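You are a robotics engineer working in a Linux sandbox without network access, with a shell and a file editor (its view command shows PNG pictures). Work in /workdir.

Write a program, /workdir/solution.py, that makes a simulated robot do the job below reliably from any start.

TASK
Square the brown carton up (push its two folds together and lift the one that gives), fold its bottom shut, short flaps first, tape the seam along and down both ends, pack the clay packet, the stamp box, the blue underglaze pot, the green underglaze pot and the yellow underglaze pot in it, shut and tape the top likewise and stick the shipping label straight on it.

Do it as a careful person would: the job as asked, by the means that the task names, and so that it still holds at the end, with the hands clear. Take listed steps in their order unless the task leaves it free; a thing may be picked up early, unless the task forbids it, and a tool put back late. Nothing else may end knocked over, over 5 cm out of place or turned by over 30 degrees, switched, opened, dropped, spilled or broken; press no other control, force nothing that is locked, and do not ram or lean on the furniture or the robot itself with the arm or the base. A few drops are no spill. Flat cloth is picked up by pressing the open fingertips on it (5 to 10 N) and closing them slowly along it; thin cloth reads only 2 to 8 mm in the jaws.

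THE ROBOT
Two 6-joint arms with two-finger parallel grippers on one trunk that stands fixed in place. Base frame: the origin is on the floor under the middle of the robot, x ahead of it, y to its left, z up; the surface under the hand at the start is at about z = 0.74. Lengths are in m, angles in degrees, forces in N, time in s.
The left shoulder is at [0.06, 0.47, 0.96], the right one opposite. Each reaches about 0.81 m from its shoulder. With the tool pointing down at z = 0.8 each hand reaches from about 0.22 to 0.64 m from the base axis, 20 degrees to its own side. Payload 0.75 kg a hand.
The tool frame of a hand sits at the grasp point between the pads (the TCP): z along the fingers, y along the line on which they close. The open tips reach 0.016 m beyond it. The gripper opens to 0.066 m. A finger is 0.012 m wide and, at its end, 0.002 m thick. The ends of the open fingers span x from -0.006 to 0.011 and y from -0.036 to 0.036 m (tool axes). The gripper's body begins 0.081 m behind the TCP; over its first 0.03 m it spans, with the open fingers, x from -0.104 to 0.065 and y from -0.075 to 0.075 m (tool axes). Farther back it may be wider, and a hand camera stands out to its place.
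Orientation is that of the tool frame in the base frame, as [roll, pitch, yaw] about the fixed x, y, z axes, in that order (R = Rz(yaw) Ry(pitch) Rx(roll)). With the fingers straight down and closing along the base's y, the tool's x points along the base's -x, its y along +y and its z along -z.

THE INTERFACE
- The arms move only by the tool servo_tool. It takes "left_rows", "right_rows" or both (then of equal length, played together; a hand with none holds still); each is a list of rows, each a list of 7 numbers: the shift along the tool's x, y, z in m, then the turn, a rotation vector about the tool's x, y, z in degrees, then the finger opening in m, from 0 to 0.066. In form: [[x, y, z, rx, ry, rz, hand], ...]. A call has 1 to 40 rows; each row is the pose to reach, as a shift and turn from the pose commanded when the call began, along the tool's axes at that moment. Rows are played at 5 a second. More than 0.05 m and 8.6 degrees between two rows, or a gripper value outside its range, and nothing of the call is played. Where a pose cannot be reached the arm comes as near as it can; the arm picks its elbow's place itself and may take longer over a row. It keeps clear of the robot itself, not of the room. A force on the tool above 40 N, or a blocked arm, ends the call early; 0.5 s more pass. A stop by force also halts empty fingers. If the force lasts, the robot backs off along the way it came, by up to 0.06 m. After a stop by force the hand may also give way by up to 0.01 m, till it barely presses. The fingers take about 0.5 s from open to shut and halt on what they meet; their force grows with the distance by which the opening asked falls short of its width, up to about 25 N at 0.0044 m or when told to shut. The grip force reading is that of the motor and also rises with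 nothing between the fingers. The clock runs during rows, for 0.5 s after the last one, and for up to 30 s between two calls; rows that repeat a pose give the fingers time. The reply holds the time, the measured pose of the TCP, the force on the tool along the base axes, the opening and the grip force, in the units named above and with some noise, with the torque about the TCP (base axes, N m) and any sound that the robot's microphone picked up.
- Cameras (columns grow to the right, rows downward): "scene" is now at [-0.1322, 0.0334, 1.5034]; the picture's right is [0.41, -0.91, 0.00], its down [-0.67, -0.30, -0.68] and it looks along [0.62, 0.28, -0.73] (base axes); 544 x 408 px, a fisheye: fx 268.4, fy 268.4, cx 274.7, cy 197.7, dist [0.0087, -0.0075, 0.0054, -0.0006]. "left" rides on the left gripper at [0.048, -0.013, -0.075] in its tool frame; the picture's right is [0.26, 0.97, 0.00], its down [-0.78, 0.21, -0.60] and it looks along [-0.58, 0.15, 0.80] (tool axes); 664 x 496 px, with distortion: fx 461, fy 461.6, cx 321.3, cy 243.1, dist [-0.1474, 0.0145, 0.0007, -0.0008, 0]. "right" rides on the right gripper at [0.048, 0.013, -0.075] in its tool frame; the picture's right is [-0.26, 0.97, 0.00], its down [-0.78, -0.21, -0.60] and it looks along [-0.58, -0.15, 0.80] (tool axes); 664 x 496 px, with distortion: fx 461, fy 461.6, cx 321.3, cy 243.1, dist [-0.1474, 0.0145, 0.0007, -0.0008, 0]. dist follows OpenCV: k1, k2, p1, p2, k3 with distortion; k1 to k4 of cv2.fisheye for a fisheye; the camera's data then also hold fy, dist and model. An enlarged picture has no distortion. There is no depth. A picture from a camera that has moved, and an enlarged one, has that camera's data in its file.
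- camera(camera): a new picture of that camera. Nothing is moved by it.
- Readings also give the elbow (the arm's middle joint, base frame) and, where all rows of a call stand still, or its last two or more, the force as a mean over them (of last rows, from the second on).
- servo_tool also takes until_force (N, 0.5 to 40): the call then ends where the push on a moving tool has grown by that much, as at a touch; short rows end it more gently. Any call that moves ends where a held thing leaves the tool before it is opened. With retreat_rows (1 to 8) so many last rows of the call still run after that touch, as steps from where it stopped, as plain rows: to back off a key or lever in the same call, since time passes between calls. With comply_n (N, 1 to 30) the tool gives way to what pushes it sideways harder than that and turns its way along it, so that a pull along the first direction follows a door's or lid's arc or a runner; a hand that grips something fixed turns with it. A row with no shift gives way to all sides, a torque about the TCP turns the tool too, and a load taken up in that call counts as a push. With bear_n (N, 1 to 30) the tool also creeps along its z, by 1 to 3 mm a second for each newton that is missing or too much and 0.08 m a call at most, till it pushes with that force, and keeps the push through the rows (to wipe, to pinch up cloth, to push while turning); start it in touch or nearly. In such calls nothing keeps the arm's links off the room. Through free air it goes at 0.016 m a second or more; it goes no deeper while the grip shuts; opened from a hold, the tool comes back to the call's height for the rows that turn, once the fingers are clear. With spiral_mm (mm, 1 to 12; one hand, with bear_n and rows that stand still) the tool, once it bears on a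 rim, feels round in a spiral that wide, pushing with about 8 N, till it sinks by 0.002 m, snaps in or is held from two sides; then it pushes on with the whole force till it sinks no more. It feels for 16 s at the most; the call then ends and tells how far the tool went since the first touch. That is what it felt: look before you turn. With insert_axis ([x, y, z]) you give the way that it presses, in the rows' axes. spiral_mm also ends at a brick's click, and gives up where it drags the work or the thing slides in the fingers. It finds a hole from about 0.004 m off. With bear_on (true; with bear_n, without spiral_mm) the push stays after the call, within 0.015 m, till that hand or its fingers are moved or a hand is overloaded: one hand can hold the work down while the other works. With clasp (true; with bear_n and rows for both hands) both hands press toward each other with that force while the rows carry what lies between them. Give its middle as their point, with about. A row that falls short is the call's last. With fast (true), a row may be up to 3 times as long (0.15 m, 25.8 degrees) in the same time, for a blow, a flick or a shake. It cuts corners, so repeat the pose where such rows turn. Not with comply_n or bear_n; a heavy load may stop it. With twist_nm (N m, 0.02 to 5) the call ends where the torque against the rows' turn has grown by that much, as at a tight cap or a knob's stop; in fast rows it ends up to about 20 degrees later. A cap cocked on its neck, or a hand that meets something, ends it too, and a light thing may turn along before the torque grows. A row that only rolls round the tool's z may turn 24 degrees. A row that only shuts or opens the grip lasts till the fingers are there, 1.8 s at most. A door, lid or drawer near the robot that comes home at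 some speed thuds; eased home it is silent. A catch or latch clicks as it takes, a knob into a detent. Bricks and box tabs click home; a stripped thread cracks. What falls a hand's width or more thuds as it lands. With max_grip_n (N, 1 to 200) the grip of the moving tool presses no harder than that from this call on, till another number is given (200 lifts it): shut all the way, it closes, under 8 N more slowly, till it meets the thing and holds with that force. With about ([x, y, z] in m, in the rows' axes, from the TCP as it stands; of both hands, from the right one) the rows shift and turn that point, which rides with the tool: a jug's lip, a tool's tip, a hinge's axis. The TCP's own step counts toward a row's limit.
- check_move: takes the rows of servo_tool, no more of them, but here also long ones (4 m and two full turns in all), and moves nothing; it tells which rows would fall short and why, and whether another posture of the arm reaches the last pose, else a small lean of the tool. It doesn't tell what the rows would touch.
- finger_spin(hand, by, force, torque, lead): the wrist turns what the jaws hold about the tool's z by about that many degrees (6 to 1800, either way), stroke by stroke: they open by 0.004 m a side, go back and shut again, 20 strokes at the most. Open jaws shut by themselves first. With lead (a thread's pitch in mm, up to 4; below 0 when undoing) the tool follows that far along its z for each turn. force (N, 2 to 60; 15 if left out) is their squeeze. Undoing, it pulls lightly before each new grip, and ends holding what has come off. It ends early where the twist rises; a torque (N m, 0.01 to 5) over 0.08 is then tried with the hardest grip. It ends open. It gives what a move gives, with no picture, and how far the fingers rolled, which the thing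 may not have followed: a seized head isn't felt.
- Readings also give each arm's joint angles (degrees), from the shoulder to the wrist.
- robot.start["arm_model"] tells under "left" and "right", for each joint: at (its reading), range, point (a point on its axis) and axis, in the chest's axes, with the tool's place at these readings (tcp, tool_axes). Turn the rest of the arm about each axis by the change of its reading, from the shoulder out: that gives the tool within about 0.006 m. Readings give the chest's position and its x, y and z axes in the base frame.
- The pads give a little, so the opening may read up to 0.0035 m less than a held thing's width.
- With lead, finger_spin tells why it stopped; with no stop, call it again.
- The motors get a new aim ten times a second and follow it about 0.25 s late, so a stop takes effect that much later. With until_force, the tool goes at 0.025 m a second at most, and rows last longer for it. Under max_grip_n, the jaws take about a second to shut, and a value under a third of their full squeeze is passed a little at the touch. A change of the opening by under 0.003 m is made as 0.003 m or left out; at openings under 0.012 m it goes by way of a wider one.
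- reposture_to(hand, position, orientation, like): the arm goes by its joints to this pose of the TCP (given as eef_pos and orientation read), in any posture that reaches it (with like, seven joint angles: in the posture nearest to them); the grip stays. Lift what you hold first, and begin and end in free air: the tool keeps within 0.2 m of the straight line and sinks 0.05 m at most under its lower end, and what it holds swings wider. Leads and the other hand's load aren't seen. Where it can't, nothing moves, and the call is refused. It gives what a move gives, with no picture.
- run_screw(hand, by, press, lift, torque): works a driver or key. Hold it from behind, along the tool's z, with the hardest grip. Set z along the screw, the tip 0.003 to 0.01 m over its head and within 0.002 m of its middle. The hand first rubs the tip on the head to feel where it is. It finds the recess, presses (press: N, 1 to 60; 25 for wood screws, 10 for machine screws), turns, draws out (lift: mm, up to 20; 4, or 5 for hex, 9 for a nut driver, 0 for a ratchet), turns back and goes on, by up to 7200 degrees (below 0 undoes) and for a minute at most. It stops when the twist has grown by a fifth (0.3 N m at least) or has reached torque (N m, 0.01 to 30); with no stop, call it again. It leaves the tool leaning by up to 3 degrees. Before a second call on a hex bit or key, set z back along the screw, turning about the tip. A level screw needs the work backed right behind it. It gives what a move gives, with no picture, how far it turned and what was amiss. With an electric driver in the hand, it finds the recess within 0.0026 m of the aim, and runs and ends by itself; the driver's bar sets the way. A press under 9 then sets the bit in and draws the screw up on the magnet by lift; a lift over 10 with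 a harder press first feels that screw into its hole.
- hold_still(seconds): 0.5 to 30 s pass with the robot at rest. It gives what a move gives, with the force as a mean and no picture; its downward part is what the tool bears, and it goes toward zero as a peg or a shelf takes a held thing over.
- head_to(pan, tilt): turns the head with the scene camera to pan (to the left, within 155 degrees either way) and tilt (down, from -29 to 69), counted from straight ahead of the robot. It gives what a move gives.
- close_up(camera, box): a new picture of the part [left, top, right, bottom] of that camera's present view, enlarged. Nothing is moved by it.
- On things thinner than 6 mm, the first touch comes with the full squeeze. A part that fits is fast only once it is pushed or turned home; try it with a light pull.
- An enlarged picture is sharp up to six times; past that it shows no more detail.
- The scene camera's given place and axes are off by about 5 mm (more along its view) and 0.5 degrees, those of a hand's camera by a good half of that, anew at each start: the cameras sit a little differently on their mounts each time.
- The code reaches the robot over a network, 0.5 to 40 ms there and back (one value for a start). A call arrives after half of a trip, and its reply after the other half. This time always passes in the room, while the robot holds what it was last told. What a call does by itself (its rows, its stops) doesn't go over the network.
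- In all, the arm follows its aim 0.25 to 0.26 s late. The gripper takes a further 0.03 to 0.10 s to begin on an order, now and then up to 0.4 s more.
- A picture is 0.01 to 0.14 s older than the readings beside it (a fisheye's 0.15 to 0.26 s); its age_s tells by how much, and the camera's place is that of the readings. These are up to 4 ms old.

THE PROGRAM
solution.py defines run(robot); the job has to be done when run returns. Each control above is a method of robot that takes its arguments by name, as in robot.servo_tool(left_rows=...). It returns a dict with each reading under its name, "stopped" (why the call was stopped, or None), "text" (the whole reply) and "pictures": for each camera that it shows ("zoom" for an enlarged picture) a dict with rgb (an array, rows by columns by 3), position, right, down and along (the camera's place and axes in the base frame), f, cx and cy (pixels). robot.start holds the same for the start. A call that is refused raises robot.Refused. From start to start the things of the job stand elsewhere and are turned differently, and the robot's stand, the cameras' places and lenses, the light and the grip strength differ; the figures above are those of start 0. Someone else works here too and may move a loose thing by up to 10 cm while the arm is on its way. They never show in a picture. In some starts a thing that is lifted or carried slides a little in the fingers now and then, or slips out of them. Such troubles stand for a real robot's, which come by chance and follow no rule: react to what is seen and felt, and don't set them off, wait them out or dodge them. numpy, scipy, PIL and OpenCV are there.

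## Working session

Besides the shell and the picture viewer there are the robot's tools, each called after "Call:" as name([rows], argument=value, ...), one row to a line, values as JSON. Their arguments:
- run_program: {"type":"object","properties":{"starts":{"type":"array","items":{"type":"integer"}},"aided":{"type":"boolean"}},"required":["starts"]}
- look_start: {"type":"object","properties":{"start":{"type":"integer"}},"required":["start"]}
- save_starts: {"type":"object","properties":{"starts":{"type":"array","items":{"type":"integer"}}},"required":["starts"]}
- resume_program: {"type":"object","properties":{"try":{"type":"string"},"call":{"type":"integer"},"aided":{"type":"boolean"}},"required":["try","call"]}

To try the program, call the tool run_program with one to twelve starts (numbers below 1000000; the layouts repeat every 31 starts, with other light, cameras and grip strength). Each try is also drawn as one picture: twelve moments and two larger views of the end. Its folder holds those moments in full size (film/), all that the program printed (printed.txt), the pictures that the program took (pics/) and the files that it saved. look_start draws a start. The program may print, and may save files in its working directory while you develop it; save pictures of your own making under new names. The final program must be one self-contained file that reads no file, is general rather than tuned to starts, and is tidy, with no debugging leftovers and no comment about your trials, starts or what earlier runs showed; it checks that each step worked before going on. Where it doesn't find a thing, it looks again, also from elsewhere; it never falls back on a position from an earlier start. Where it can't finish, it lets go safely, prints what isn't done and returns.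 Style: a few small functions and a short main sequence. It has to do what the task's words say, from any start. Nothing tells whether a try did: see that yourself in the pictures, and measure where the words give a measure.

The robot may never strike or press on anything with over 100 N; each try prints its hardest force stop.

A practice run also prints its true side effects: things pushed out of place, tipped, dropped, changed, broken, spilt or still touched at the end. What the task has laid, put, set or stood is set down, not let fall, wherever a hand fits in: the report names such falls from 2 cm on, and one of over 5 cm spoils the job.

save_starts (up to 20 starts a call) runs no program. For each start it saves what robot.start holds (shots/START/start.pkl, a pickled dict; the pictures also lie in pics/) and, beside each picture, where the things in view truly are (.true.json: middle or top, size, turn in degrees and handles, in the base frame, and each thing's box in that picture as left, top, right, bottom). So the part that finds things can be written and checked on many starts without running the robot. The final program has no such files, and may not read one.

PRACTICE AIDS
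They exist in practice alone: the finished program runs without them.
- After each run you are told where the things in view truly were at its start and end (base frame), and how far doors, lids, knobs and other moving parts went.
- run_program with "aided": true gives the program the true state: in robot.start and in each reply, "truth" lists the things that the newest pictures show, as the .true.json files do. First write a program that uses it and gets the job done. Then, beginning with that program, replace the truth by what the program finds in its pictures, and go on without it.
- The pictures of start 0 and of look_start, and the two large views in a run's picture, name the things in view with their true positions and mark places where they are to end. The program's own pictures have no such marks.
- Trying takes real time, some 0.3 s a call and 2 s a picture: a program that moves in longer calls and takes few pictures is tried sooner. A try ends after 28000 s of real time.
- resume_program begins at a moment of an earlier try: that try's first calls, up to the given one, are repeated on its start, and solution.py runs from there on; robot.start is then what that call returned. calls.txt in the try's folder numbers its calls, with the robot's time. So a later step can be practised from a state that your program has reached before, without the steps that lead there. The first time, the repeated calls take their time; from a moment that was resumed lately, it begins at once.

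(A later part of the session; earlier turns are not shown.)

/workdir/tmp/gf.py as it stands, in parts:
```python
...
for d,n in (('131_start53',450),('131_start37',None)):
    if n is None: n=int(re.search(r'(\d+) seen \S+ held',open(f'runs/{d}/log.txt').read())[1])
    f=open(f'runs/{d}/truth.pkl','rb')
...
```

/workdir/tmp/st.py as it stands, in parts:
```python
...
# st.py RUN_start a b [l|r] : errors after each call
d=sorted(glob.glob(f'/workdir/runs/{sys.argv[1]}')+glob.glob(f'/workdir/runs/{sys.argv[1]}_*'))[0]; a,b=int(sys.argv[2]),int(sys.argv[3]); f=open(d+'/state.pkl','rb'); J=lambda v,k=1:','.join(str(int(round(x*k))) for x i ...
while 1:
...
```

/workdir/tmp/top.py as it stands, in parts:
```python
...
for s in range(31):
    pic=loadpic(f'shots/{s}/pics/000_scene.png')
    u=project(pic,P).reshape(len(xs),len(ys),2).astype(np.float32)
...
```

View /workdir/tmp/m.png

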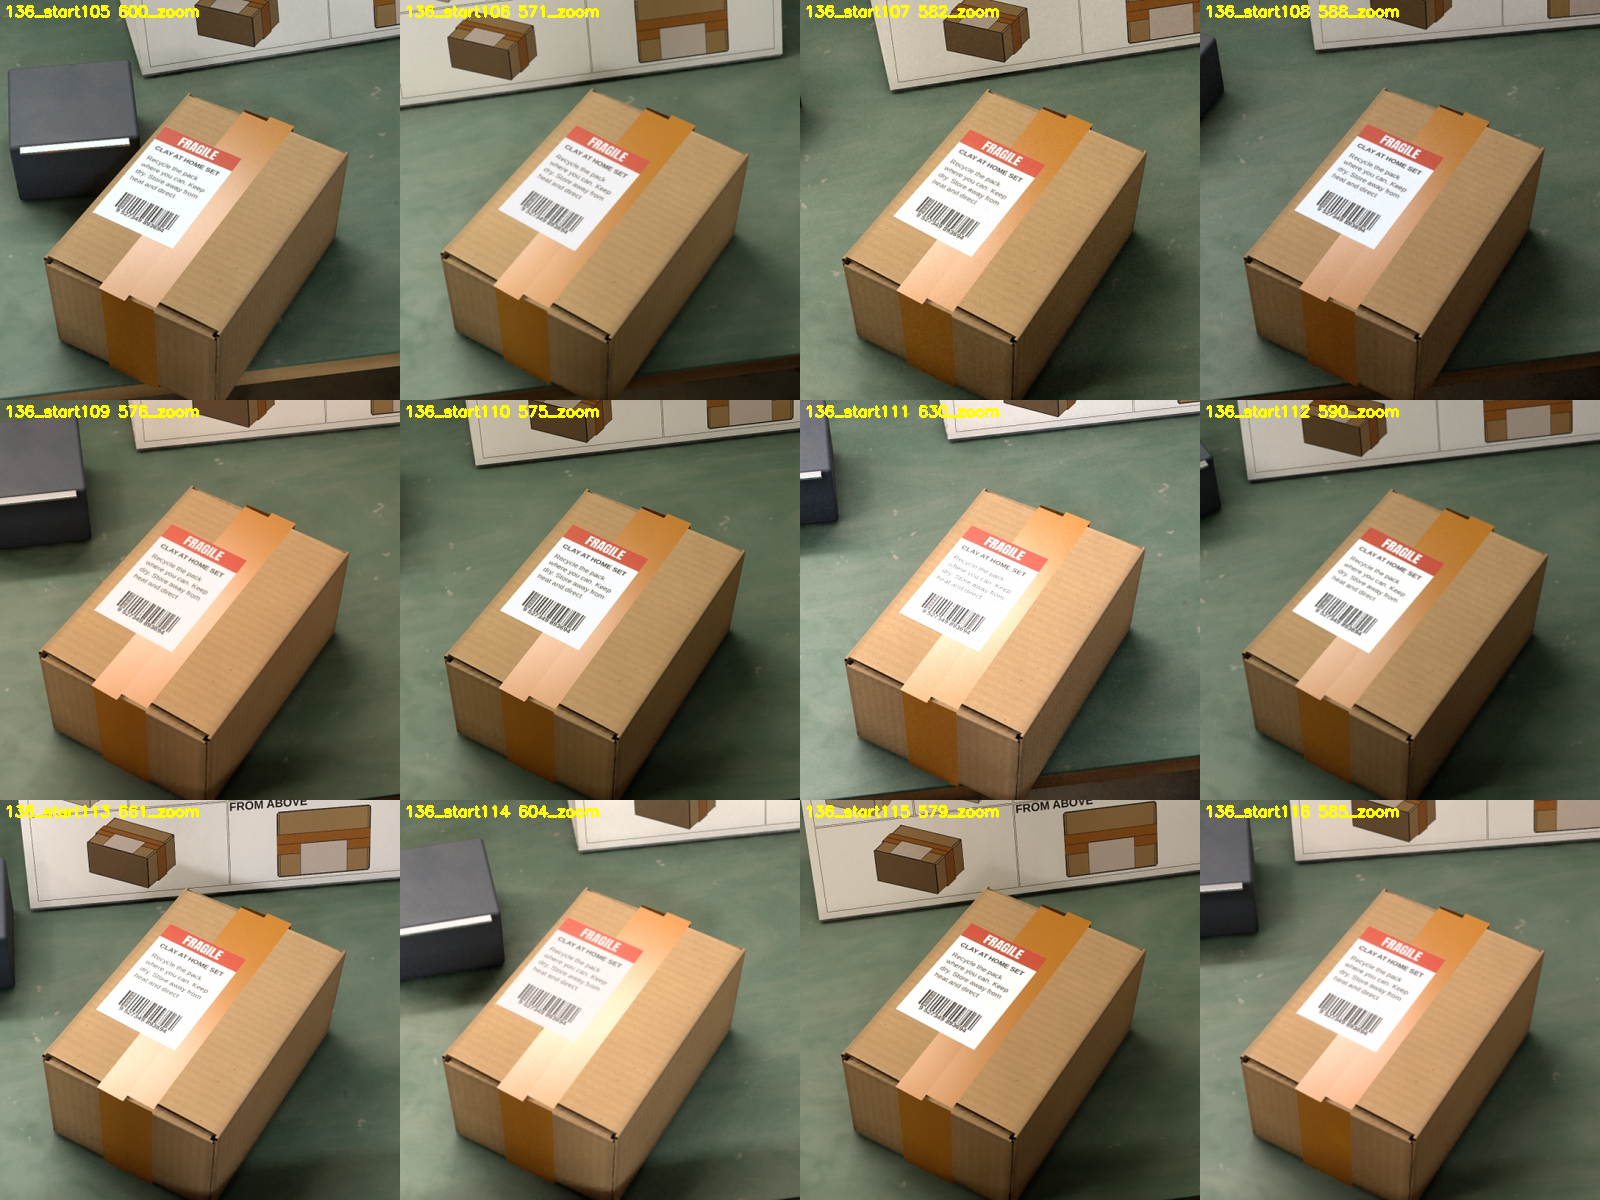

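```bash
cd /workdir; head -30 runs/136_start111/calls.txt; for s in 105 106 107 108 109 110 111 112 113 114 115 116; do echo $s $(wc -l < runs/136_start$s/calls.txt) $(ls runs/136_start$s/pics/*.png | wc -l); done; grep -c . runs/136_start113/calls.txt; awk '{print $NF}' runs/136_start113/calls.txt | sort | uniq -c | sort -rn | head
```

```text
1 1.1 s servo_tool
2 4.4 s servo_tool
3 5.7 s head_to
4 5.7 s camera
5 5.9 s close_up
6 6.0 s close_up
7 6.2 s close_up
8 6.7 s close_up
9 11.2 s servo_tool
10 11.2 s camera
11 13.1 s servo_tool
12 13.2 s camera
13 18.3 s servo_tool
14 18.4 s camera
15 24.9 s servo_tool
16 24.9 s camera
17 26.9 s servo_tool
18 26.9 s camera
19 34.1 s servo_tool
20 35.8 s servo_tool
21 35.9 s camera
22 37.4 s servo_tool
23 37.4 s camera
24 43.4 s servo_tool
25 56.7 s close_up
26 61.3 s servo_tool
27 61.3 s camera
28 63.1 s servo_tool
29 63.1 s camera
30 64.4 s servo_tool
105 547 97
106 519 94
107 529 96
108 533 96
109 523 94
110 522 94
111 574 102
112 536 97
113 606 109
114 549 99
115 526 96
116 531 95
606
    489 servo_tool
     80 close_up
     26 camera
     10 hold_still
      1 head_to
```

```bash
cd /workdir; cat dev/p4_tape.py
```

```text
# ---------------------------------------------------------------- the tape gun

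NOSE, GUN_MIDDLE = vec(0.195, 0, -0.029), vec(0.058, 0.01, 0)
PIVOT = 36
# By how much the roller gives way for each newton, as the handle twists in the jaws.
GIVE = 0.0023
ROLLER_RADIUS = 0.012
GUN_GRIP = Way(vec(0, 0, -0.002), frame(sloped(X, 90 - PIVOT), x=X))


def with_gun(point, place, axes, grip=0, push=None, held=GUN_GRIP):
    """The waypoint that brings that point of the gun to place."""
    return Way(place + axes @ (held.p - point), axes @ held.R, grip, push)


def on_its_nose(grip_point, yaw, tilt, grip=0, push=None):
    """The gun tipped up from where it lies. Up to PIVOT it turns between the fingers of the upright hand."""
    way = with_gun(NOSE, grip_point + rot(Z, yaw) @ NOSE, rot(Z, yaw) @ rot(Y, tilt), grip, push)
    return way._replace(R=rot(Z, yaw) @ rot(Y, max(tilt, PIVOT)) @ GUN_GRIP.R)


def tipping_place(arm, gun):
    """Where, drawn back and turned as little as can be, the wrist can tip the gun up."""
    for change, back in sorted(product(range(-20, 21), np.arange(0, 0.17, 0.02)), key=lambda pair: abs(pair[0]) + 150 * pair[1]):
        place = Place(gun.p - heading(gun.yaw) * back, gun.yaw + change)
        ways = [on_its_nose(gun.p, place.yaw, 0), on_its_nose(*place[:2], 0), on_its_nose(*place[:2], PIVOT), raised(place)]
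        joints = [arm.solve(*way[:2]) for way in ways]
        if all(q is not None and q[2] > 32 and q[4] > 0 and abs(q[5]) < 170 and abs(q[5] - joints[0][5]) < 90 for q in joints):
            return place
    raise Failure('the tape gun is out of reach')


def raised(place):
    way = on_its_nose(*place[:2], 50)
    return way._replace(p=way.p + Z * 0.08 - heading(place.yaw) * 0.03, push=ZERO)


def gun_aloft(box):
    return with_gun(GUN_GRIP.p, vec(0.4, -0.4, 1.14), rot(Z, azimuth(box.t) + 90) @ rot(Y, 55))


def try_gun(bot, gun, place):
    """Take the handle lightly, tip the gun up on its nose, grip it hard and lift it."""
    right, way = bot.right, on_its_nose(gun.p, place.yaw, 0, 0.056)
    bot.swing({right: right.touch(way.p + Z * 0.12, way.R, 0.056)})
    bot.fly({right: way._replace(p=way.p + Z * 0.055)})
    if not (bot.gets_through({right: way}, 0.05, until_force=20) and bot.gets_through({right: [Way(grip=0)] * 7}, max_grip_n=12) and 0.018 < right.width < 0.031):
        return False
    bot.move({right: [on_its_nose(*place[:2], tilt, 0, Z * 2.5) for tilt in (1, 12, 24, PIVOT)]}, 0.06)
    bot.move({right: [Way()] * 4}, max_grip_n=200)
    right.hold(4.5, *(GUN_GRIP.R.T @ (point - GUN_GRIP.p) for point in (GUN_MIDDLE, ROLLER)))
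    with suppress(Dropped):
        bot.fly({right: raised(place)}, 0.1)
    return right.width > 0.015


def take_gun(bot, bench):
    right = bot.right
    for _ in range(5):
        gun = bench.gun
        place = tipping_place(right, gun)
        log('   gun', mm(gun.p), round(gun.yaw), mm(place.p - gun.p), round(place.yaw - gun.yaw))
        if try_gun(bot, gun, place):
            bot.move({bot.left: Way()})  # a stop of one arm also takes the other's push away
            return bot.swing({right: gun_aloft(bench.box)})
        let_go(bot, right, 0.056, TABLE + 0.16)
        bot.rest(right)
        bench.see_gun()
    raise Failure('the tape gun cannot be picked up')


def stand_gun_on_nose(bot, place):
    """A gun that has swung down between the fingers meets the table early; it is tipped back and brought again."""
    right = bot.right
    for _ in range(3):
        bot.swing({right: raised(place)})
        if bot.gets_through({right: on_its_nose(*place[:2], PIVOT, 0, -Z * 2)}, 0.06, until_force=18):
            return
        height = right.p[2] - TABLE
        arc = [(heading(place.yaw) * sin(a) + Z * (1 - cos(a))) * height * 0.8 for a in (15, 30, 45, 55)]
        bot.move({right: [Way(right.p - back, right.R, 0, -Z * 3) for back in arc]}, 0.06)
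        bot.move({right: Way(right.goal.p + Z * 0.06, push=ZERO)})


def put_gun_back(bot, bench, home):
    right, place = bot.right, tipping_place(bot.right, home)
    bot.fly({right: gun_aloft(bench.box)})
    stand_gun_on_nose(bot, place)
    right.hold(0, ZERO, ZERO)
    bot.move({right: [on_its_nose(*place[:2], tilt, 0, -Z * 2) for tilt in (PIVOT, PIVOT, PIVOT, 24, 12, 0, 0)]
              + [on_its_nose(home.p, place.yaw, 0, 0, ZERO)]}, 0.06, max_grip_n=12)
    bot.move({right: [Way(grip=0.05)] * 3}, max_grip_n=200)
    bot.fly({right: right.touch(right.goal.p + Z * 0.12, right.goal.R)})
    bot.rest(right)
    bench.see_gun()
    log('   back', mm(bench.gun.p - home.p), round(bench.gun.yaw - home.yaw))


class Roller:
    """Steers the gun's roller in the carton's axes: along the seam, across it and up."""

    def __init__(self, bot, box):
        self.bot, self.arm, self.top = bot, bot.right, box.top
        self.axes = np.column_stack([box.t, box.s, Z])
        self.held, self.aim, self.aside = GUN_GRIP, ZERO, 0.0
        self.miss = Z * (box.top[2] - BOTTOM_UP) * 0.045  # the arm sags the more, the lower it reaches
        self.swivel(-7)

    def way(self, along, up, pitch, ahead=0, down=0):
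        """The handle is raised by pitch. Where the arm's reach needs it, the gun leans or is less pitched."""
        t, s, _ = self.axes.T
        self.aim, push = self.top + self.axes @ (along, self.aside, up), t * ahead - Z * down
        for ease in np.linspace(0, 1, 60):
            angle = np.interp(ease, (0.2, 1), (pitch, 80))
            lean = np.interp(pitch, (30, 45, 60, 110), (12, 9, 3, 0)) + min(6, 30 * ease)
            axes = frame(-s, x=-t * cos(angle) - Z * sin(angle)) @ rot(Y, lean)
            soft = axes @ unit(np.cross(Z, ROLLER))
            way = with_gun(ROLLER, self.aim - self.axes @ self.miss + soft * (soft @ push) * GIVE, axes, 0, push, self.held)
            if norm(way.p - way.R @ Z * HAND - self.arm.shoulder) < 0.592:
                break
        return way

    def go(self, *poses, speed=0.045):
        """What is heard on the way: tape that comes off the roll rips, and snaps where it parts."""
        self.bot.heard = []
        for pose in poses:
            if not self.bot.gets_through({self.arm: [self.way(*pose)]}, speed):
                raise Astray('the tape gun is stuck')
            rep(self.bot, Box(self.top, *self.axes.T[:2]), mm(pose[:2]) + ' ' + ii(pose[2:]))
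        return self.bot.heard

    def hangs(self, held):
        self.held, self.arm.lever = held, held.R.T @ (ROLLER - held.p)

    def swivel(self, degrees):
        """Take the gun to have turned between the fingers."""
        self.hangs(self.held._replace(R=rot(Y, degrees) @ self.held.R))

    def gun_axes(self):
        return self.arm.R @ self.held.R.T

    def hangs_well(self):
        """Bring the gun over the far edge, and measure how it hangs from the hand."""
        arm = self.arm
        self.bot.fly({arm: self.way(-0.11, 0.05, 110)}, 0.1)
        axes = self.gun_axes()
        origin = arm.p - axes @ self.held.p
        seen = find_held_gun(self.bot.zoom(origin + axes @ X * 0.11, 0.135), origin, axes, self.held.p)
        if seen:
            origin, axes = seen
            self.hangs(Way(axes.T @ (arm.p - origin), axes.T @ arm.R))
            log(self.bot.n, 'seen', mm((origin + axes @ ROLLER - self.top) @ self.axes), 'held', mm(self.held.p - GUN_GRIP.p), ii(rotvec(GUN_GRIP.R @ self.held.R.T)))
        return bool(seen)

    def seen_off(self, finder, up=0.0):
        """How far the roller is seen to be from its aim; zero where it is hidden."""
        shift = finder(self.bot.zoom(self.aim, 0.13), self.aim + Z * up, self.gun_axes())
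        log(self.bot.n, 'seen', shift is not None and mm((self.aim + shift - self.top) @ self.axes), 'miss', mm(self.miss))
        return ZERO if shift is None else shift @ self.axes

    def sunk(self):
        """How much lower than expected the roller has found the carton."""
        arm = self.arm
        return (arm.goal.p - arm.p + (arm.goal.R - arm.R) @ arm.lever)[2]

    def land(self):
        """Hop over the far edge and bear on the top; higher and farther in, if the roller goes down beside it."""
        sounds = []
        for along, hop in ((-0.094, 0.03), (-0.086, 0.039), (-0.078, 0.048)):
            sounds += self.go((-0.12, hop + 0.008, 116), (along, hop, 108))
            ahead, across, _ = self.seen_off(roller_shift, -0.009)
            self.swivel(-0.9 * np.degrees(across / ROLLER[0]))
            sounds += self.go(*[(along + np.clip(-ahead - 0.008, 0, 0.014), *pose) for pose in ((hop - 0.002, 107), (ROLLER_RADIUS, 103, 1, 9))])
            log('   sunk', round(self.sunk(), 4))
            if self.sunk() < 0.009:
                return sounds
        raise Astray('the roller misses the top')

    def follow(self, along, pitch, share=0.0):
        """Roll on along the top. The height felt, the way off the seam and that share of the lag are made up for."""
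        sounds = self.go((along, ROLLER_RADIUS, pitch, 1, 9))
        off = self.seen_off(roller_shift) + Z * self.sunk()
        if off[2] > 0.015 or off[0] < -0.035:
            raise Astray('the roller has caught')
        self.miss = self.miss + off * (share, 0, 0.7)
        self.swivel(-0.7 * np.degrees(off[1] / ROLLER[0]))
        return sounds


def roll_up_far_end(roller):
    roller.bot.fly({roller.arm: roller.way(-0.11, 0.05, 110)}, 0.05)
    roller.go((-0.155, 0.04, 115), (-0.15, -0.042, 134), speed=0.1)
    roller.go((-0.126, -0.042, 134), (-0.125, -0.032, 134, 9))
    return roller.go((-0.125, 0.008, 130, 8))


def roll_along_seam(roller, left):
    """The left hand lets go of the flaps once the tape holds them, and then presses the carton to the table."""
    bot, top, (t, s, _) = roller.bot, roller.top, roller.axes.T
    slant, spot = frame(sloped(rot(Z, -54) @ -t, 48), x=-Z), top - t * 0.03 + s * 0.03
    sounds = roller.go((-0.125, 0.014, 124, 1)) + roller.land()
    sounds += roller.follow(-0.075, 99) + roller.follow(-0.05, 93) + roller.follow(-0.015, 84)
    away = [Way(left.goal.p + Z * 0.03 + t * 0.02), Way(left.goal.p + Z * 0.05 + t * 0.06 + s * 0.12)]
    bot.fly({left: [Way(push=ZERO), *away, left.touch(top + s * 0.16 + Z * 0.05, slant, 0)]})
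    roller.aside = 0.003
    sounds += roller.follow(0.02, 76, 0.5) + roller.follow(0.055, 68, 0.9)
    sounds += roller.go((0.1, ROLLER_RADIUS, 61, 1, 8), (0.104, 0.014, 60, 0, 1), (0.11, 0.024, 50), (0.112, 0.022, 30))
    roller.miss = roller.miss + np.clip(roller.seen_off(hub_shift), (-0.03, 0, 0), (0.005, 0, 0))
    roller.aside = 0.009
    bot.fly({left: left.touch(spot + Z * 0.04, slant)})
    bot.move({left: [left.touch(spot + Z * 0.003, slant, 0, -Z * 7), Way(push=t * 2.5 - Z * 11)]}, 0.04)
    return sounds


def roll_down_near_end(roller):
    """What is heard till the roller has run down the wall. The blade then parts the tape."""
    sounds = roller.go((0.109, 0.02, 29), (0.109, ROLLER_RADIUS, 28, 0, 4), (0.124, ROLLER_RADIUS, 26, 0, 4),
                       (0.132, -0.01, 17), (0.128, -0.012, 14), (0.126, -0.015, 14, -6), (0.126, -0.035, 19, -6))
    roller.go((0.126, -0.05, 23, -6), (0.126, -0.047, 45, -6), (0.126, -0.047, 60, -4))
    roller.go((0.17, -0.04, 60), (0.17, 0.07, 75), speed=0.1)
    return sounds


def roll_tape(roller):
    """One strip from end to end. True if it was heard to come off the roll from the start, and in one piece."""
    bot, (left, right) = roller.bot, roller.bot.arms
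    try:
        start = roll_up_far_end(roller)
        if 'rip' not in start:
            raise Astray('the tape has not taken hold')
        whole = 'snap' not in start + roll_along_seam(roller, left) + roll_down_near_end(roller)
    except Astray:
        log('   again', sys.exc_info()[1])
        drawn = right.p - roller.gun_axes() @ X * 0.04
        bot.move({right: [Way(right.p, right.R, 0, ZERO), Way(drawn), right.touch(drawn + Z * 0.08, right.R)]}, 0.06)
        whole = False
    drawn = left.goal.p - left.goal.R @ Z * 0.025
    bot.fly({left: [Way(push=ZERO), Way(drawn), Way(grip=0.05), Way(drawn + Z * 0.07 + Y * 0.12)]}, 0.1)
    log('   strip', whole)
    return whole


def tape(bot, bench):
    """One stroke of the gun over the flaps that the left hand holds shut. True if it went well."""
    box = bench.box._replace(top=bench.box.top + Z * BOARD)
    if norm(bench.gun.p - bench.see_gun().p) > 0.025:
        bench.gun_home = bench.gun
    for _ in range(3):
        try:
            take_gun(bot, bench)
            roller = Roller(bot, box)
            if roller.hangs_well():
                return roll_tape(roller)
        except Dropped:
            let_go(bot, bot.right, OPEN, BOTTOM_UP + 0.15)
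            raise Blocked('the tape gun slips out of the hand') from None
        finally:
            if bot.right.weight:
                put_gun_back(bot, bench, bench.gun_home)
    raise Failure('the tape gun does not stay in the hand')


def seal(bot, bench):
    """Shut the long flaps and tape them, till a whole strip holds them."""
    for strips in range(1, 5):
        slide_to(bot, bench, bench.station(bench.box.top[2]))
        shut_long_flaps(bot, bench)
        whole, box = tape(bot, bench), bench.see_box(90, 90)
        if (whole or strips > 2) and min(box.flaps[::2]) > 78 and tape_shows(bot.zoom(box.top, 0.16), box):
            return
    raise Failure('the tape does not hold')
```

```bash
cd /workdir; cat > tmp/fs.py <<'E'
import sys,glob,cv2,numpy as np,os
# fs.py SIZE COLS RUN_start:a-b ...  : pictures of a final run by number
S,C=int(sys.argv[1]),int(sys.argv[2]); ims=[]
for a in sys.argv[3:]:
    d,rs=a.split(':'); d=glob.glob(f'runs/{d}')[0]
    fs=sorted(glob.glob(d+'/pics/*.png'),key=lambda f:int(os.path.basename(f).split('_')[0]))
    for r in rs.split(','):
        lo,hi=int(r.split('-')[0]),int(r.split('-')[-1])
        for f in fs:
            if lo<=int(os.path.basename(f).split('_')[0])<=hi:
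                i=cv2.imread(f); k=S/max(i.shape[:2]); i=cv2.resize(i,None,fx=k,fy=k,interpolation=cv2.INTER_AREA)[:S,:S]
                ims.append(cv2.putText(i.copy(),d[-3:]+' '+os.path.basename(f)[:-4],(4,16),0,.5,(0,255,255),2))
H=max(i.shape[0] for i in ims); ims=[np.pad(i,((0,H-i.shape[0]),(0,S-i.shape[1]),(0,0))) for i in ims]; ims+=[ims[0]*0]*(-len(ims)%C)
cv2.imwrite('tmp/m.png',np.vstack([np.hstack(ims[i:i+C]) for i in range(0,len(ims),C)]))
E
for s in 106 111 113 114; do echo $s $(ls runs/136_start$s/pics | grep png | sed 's/_zoom.png/z/;s/_left.png/L/;s/_right.png/R/;s/_scene.png/S/' | tr '\n' ' '); done; python3 tmp/fs.py 160 10 136_start111:120-640
```

```text
106 000L 000R 000S 003S 004z 005z 006z 007z 010L 012L 016L 019L 021L 025L 027L 031z 034R 037R 039R 042R 045R 047R 050R 055L 070L 084L 098L 113L 126z 136z 148z 155z 165z 175z 183z 190z 198z 213z 219z 220z 233z 243z 247z 249z 251z 255z 257z 262z 288z 290z 291z 292z 303z 312z 319z 335z 345z 349L 354z 363z 366L 371z 380z 383L 388z 396z 399L 405z 413z 416L 421z 433z 442z 451z 465z 472z 473z 484z 495z 499z 501z 503z 506z 508z 513z 538z 541z 542z 543z 544z 552z 555z 570z 571z
111 000L 000R 000S 005S 006z 007z 008z 009z 012L 014L 017L 020L 022L 026L 028L 031z 034R 037R 039R 042R 045R 047R 050R 056L 071L 086L 100L 115R 125z 129R 142z 146L 156z 159L 172z 181z 190z 203z 209z 218z 228z 236z 243z 251z 265z 271z 272z 285z 296z 300z 302z 304z 307z 309z 315z 341z 344z 345z 346z 357z 365z 373z 388z 398z 402L 407z 416z 419L 424z 432z 435L 441z 449z 452L 457z 466z 469L 473L 478z 490z 499z 508z 521z 528z 529z 542z 552z 556z 558z 560z 564z 566z 571z 597z 600z 601z 602z 603z 610z 613z 629z 630z
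113 000L 000R 000S 003S 004z 005z 006z 007z 010L 012L 015L 018L 020L 024L 026L 029z 032R 035R 037R 040R 042R 045R 047R 054L 069L 083L 098L 112R 126z 129L 142z 152z 164z 171z 181z 191z 199z 206z 214z 229z 236z 237z 249z 260z 264z 266z 268z 271z 273z 278z 304z 306z 307z 308z 319z 328z 336z 351z 361z 365L 370z 379z 382L 387z 396z 399L 404z 412z 415L 421z 429z 432L 437z 449z 458z 467z 481z 488z 489z 500z 511z 515z 517z 519z 522z 524z 529z 554z 557z 558z 562z 563z 575z 585z 589z 591z 593z 596z 598z 604z 628z 632z 633z 634z 635z 642z 645z 660z 661z
114 000L 000R 000S 004S 005z 006z 007z 008z 011L 013L 016L 019L 021L 025L 027L 030z 033R 036R 038R 041R 043R 046R 048R 055L 070L 075L 081z 084L 099L 113L 127R 141z 144L 157z 167z 179z 186z 195z 206z 214z 220z 229z 243z 249z 250z 263z 274z 278z 280z 282z 285z 288z 293z 320z 322z 323z 324z 335z 343z 351z 367z 376z 380L 386z 394z 397L 402z 411z 414L 419z 427z 431L 436z 444z 447L 452z 464z 473z 482z 496z 503z 504z 517z 527z 531z 533z 535z 538z 540z 545z 571z 574z 575z 576z 577z 585z 588z 603z 604z
```

View /workdir/tmp/m.png

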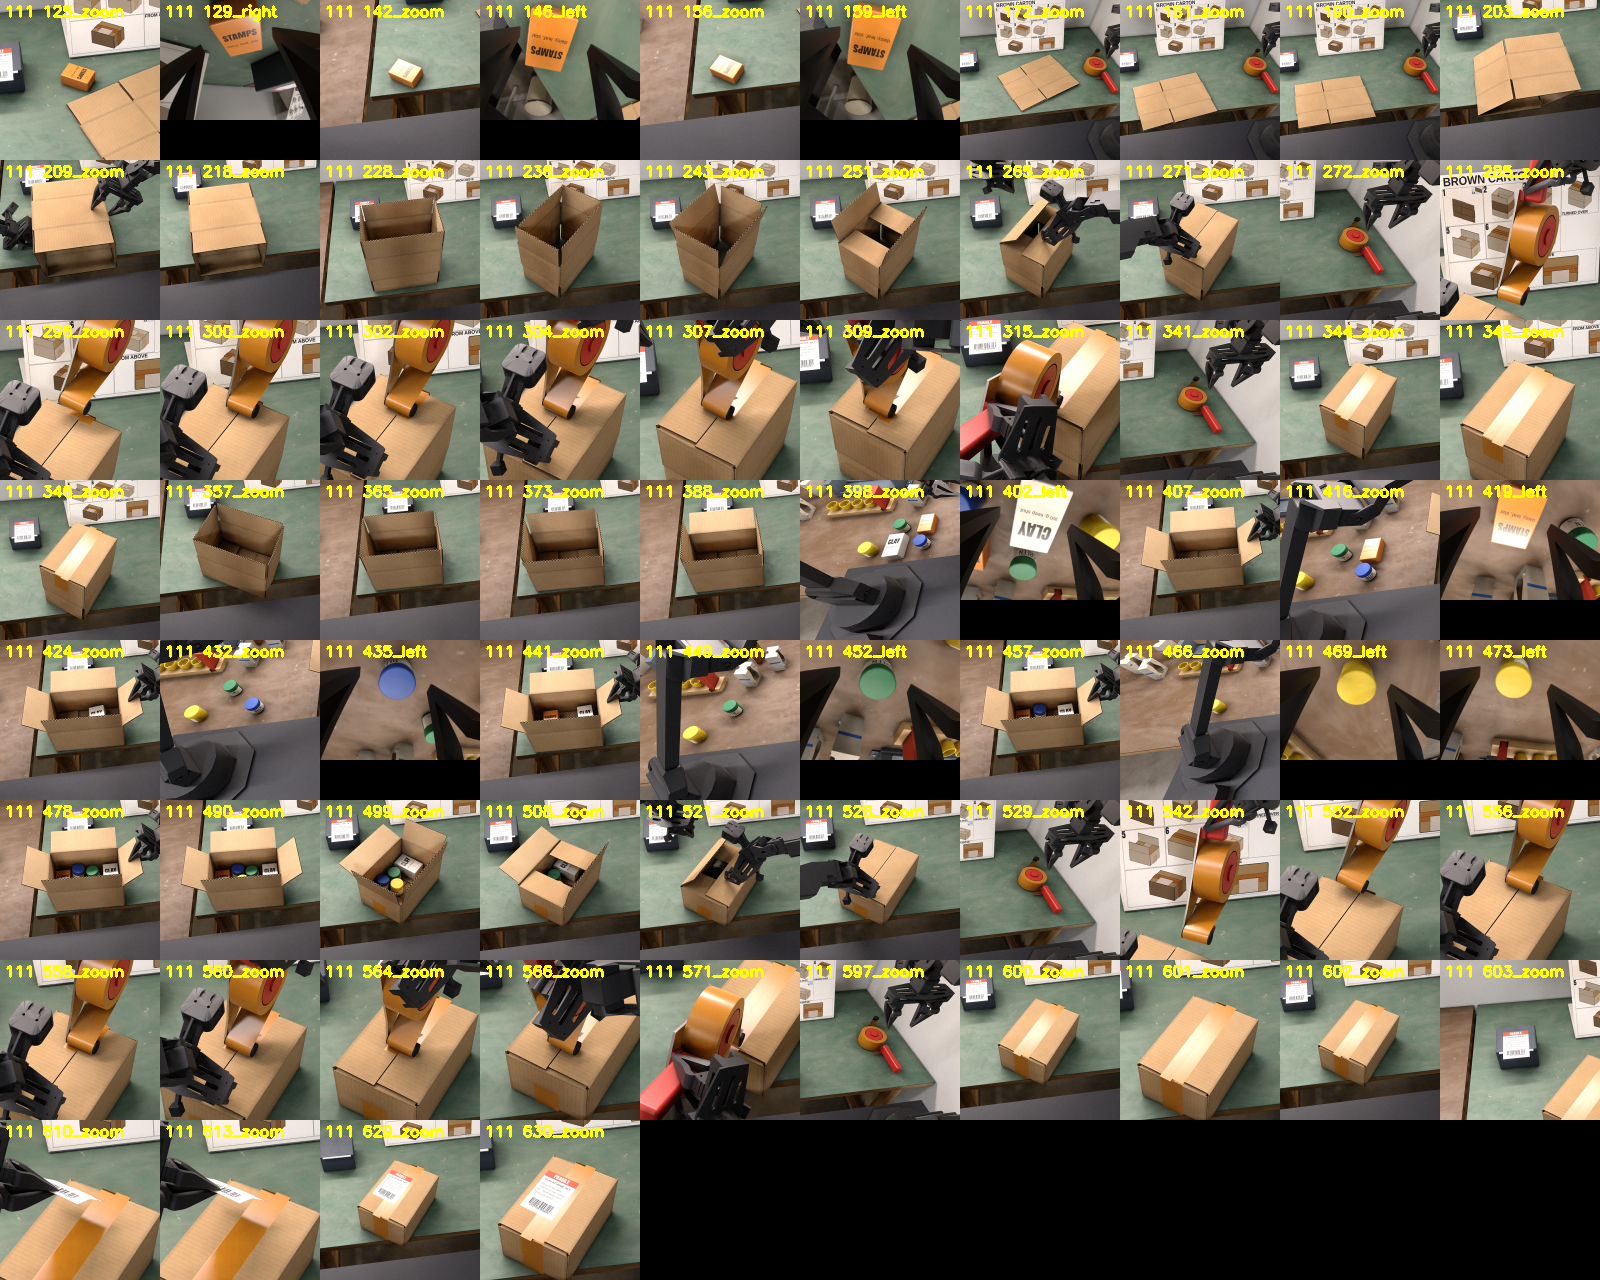

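```bash
cd /workdir; python3 tmp/fs.py 266 6 136_start113:488-640; awk '$1>=470 && $1<=500' runs/136_start113/calls.txt | tr '\n' ';'
```

```text
470 997.0 s servo_tool;471 997.0 s close_up;472 999.3 s servo_tool;473 999.4 s close_up;474 1001.6 s servo_tool;475 1002.8 s servo_tool;476 1004.3 s servo_tool;477 1006.5 s servo_tool;478 1006.5 s close_up;479 1008.0 s servo_tool;480 1009.9 s servo_tool;481 1010.8 s servo_tool;482 1011.8 s servo_tool;483 1012.9 s servo_tool;484 1014.8 s servo_tool;485 1015.9 s servo_tool;486 1016.9 s servo_tool;487 1017.8 s servo_tool;488 1018.6 s servo_tool;489 1020.9 s servo_tool;490 1022.8 s servo_tool;491 1024.0 s servo_tool;492 1026.1 s servo_tool;493 1029.8 s servo_tool;494 1033.2 s servo_tool;495 1040.2 s servo_tool;496 1045.4 s servo_tool;497 1049.4 s servo_tool;498 1051.6 s servo_tool;499 1052.9 s servo_tool;500 1054.3 s servo_tool;
```

View /workdir/tmp/m.png

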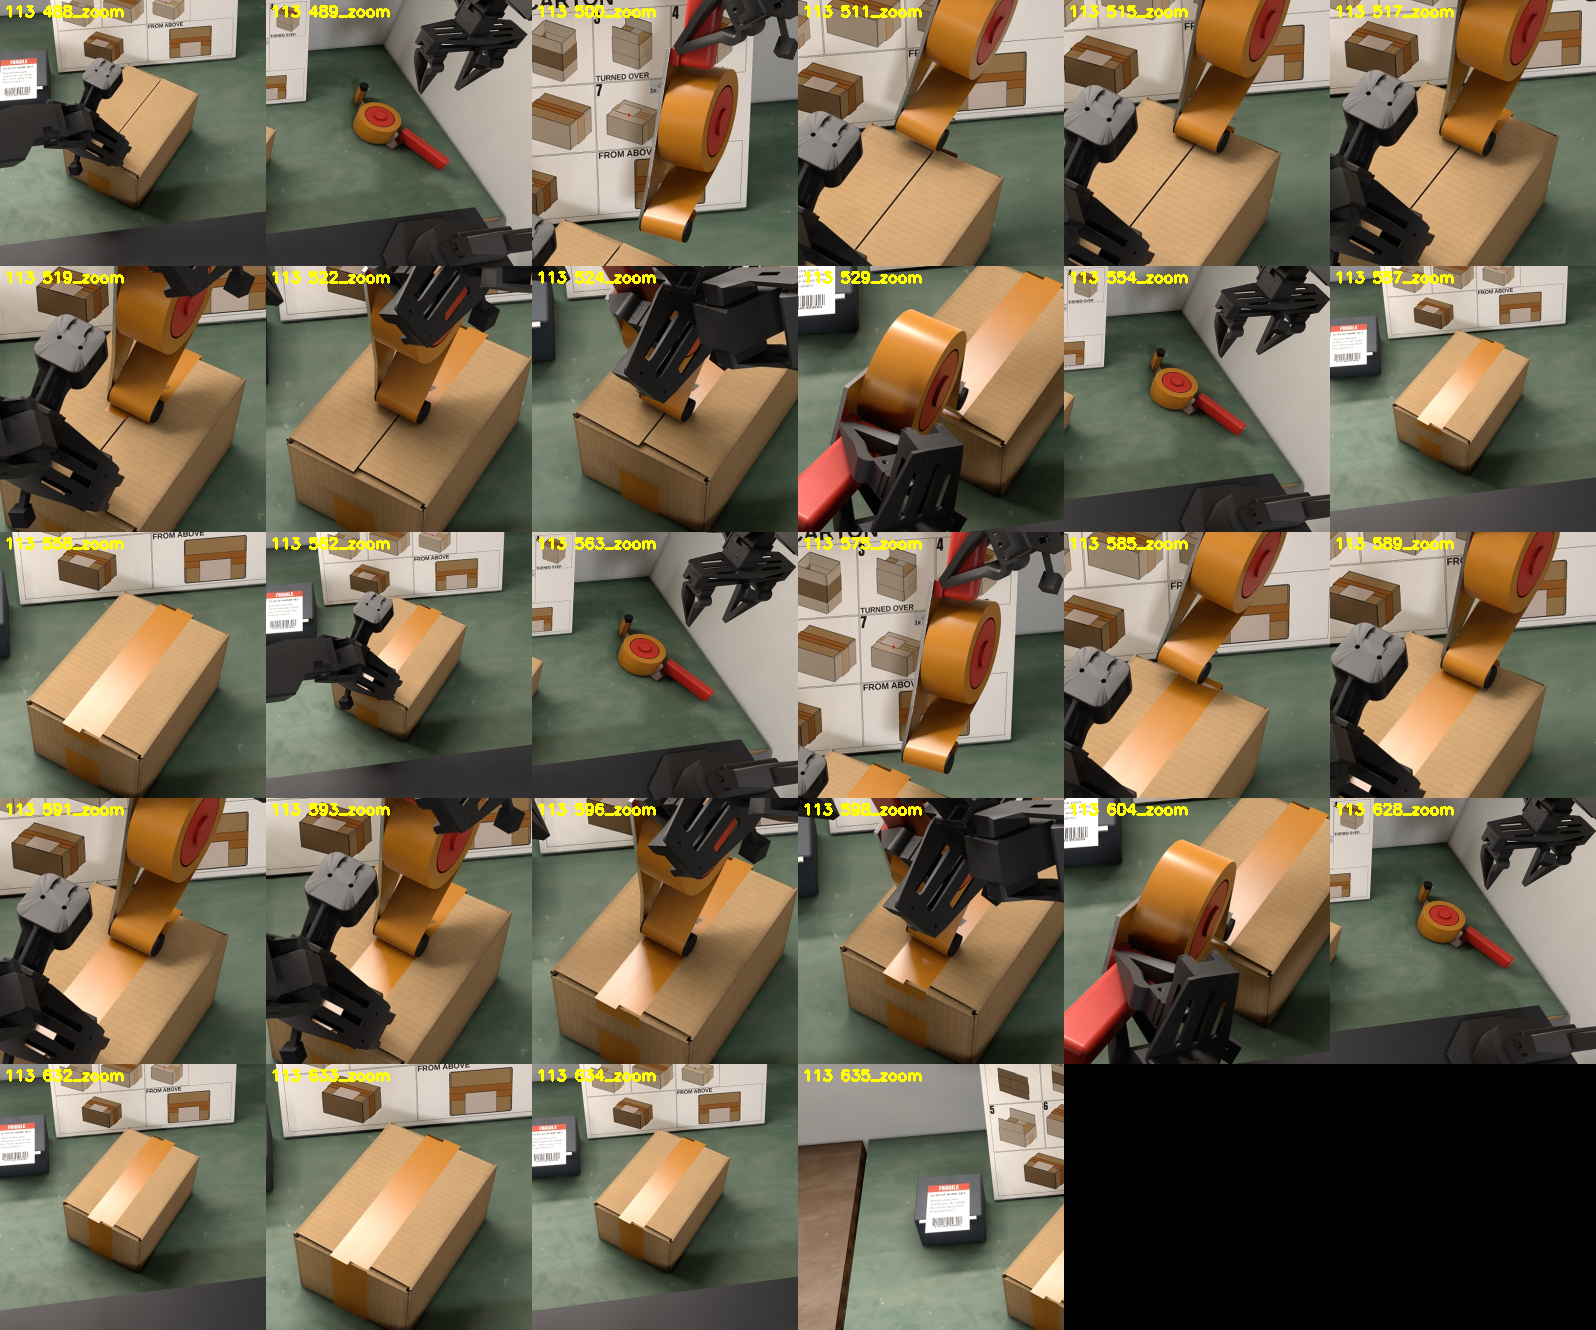

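```bash
cd /workdir; cat > tmp/fv.py <<'E'
import sys,glob,cv2,numpy as np,os
# fv.py RUN : bottom tape, packed goods and end picture of each final try
S=int(sys.argv[2]) if len(sys.argv)>2 else 266; which=sys.argv[3] if len(sys.argv)>3 else 'bpe'; ims=[]
for d in sorted(glob.glob(f'runs/{sys.argv[1]}_*')):
    fs=sorted(glob.glob(d+'/pics/*.png'),key=lambda f:int(os.path.basename(f).split('_')[0]))
    n=[int(os.path.basename(f).split('_')[0]) for f in fs]
    pick={}
    try:
        b=[i for i in range(1,len(n)-1) if n[i]>200 and n[i-1]==n[i]-1 and n[i+1]==n[i]+1][0]
        pick['b']=(b,(0,0,1,1))
    except IndexError: pass
    L=[i for i,f in enumerate(fs) if 'zoom' not in f][-1]
    if L+3<len(fs): pick['p']=(L+3,(.15,.12,.85,.82))
    pick['e']=(len(fs)-1,(0,0,1,1))
    for w in which:
        if w not in pick: ims.append(np.zeros((S,S,3),np.uint8)); continue
        i,c=pick[w]; im=cv2.imread(fs[i]); h,w_=im.shape[:2]; im=im[int(h*c[1]):int(h*c[3]),int(w_*c[0]):int(w_*c[2])]
        im=cv2.resize(im,(S,S),interpolation=cv2.INTER_AREA)
        ims.append(cv2.putText(im,d.split('start')[1]+' '+str(n[i]),(4,16),0,.5,(0,255,255),2))
C=1600//S; ims+=[ims[0]*0]*(-len(ims)%C)
cv2.imwrite('tmp/m.png',np.vstack([np.hstack(ims[i:i+C]) for i in range(0,len(ims),C)]))
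E
python3 tmp/fv.py 136 266 bp
```

```text
(no output)
```

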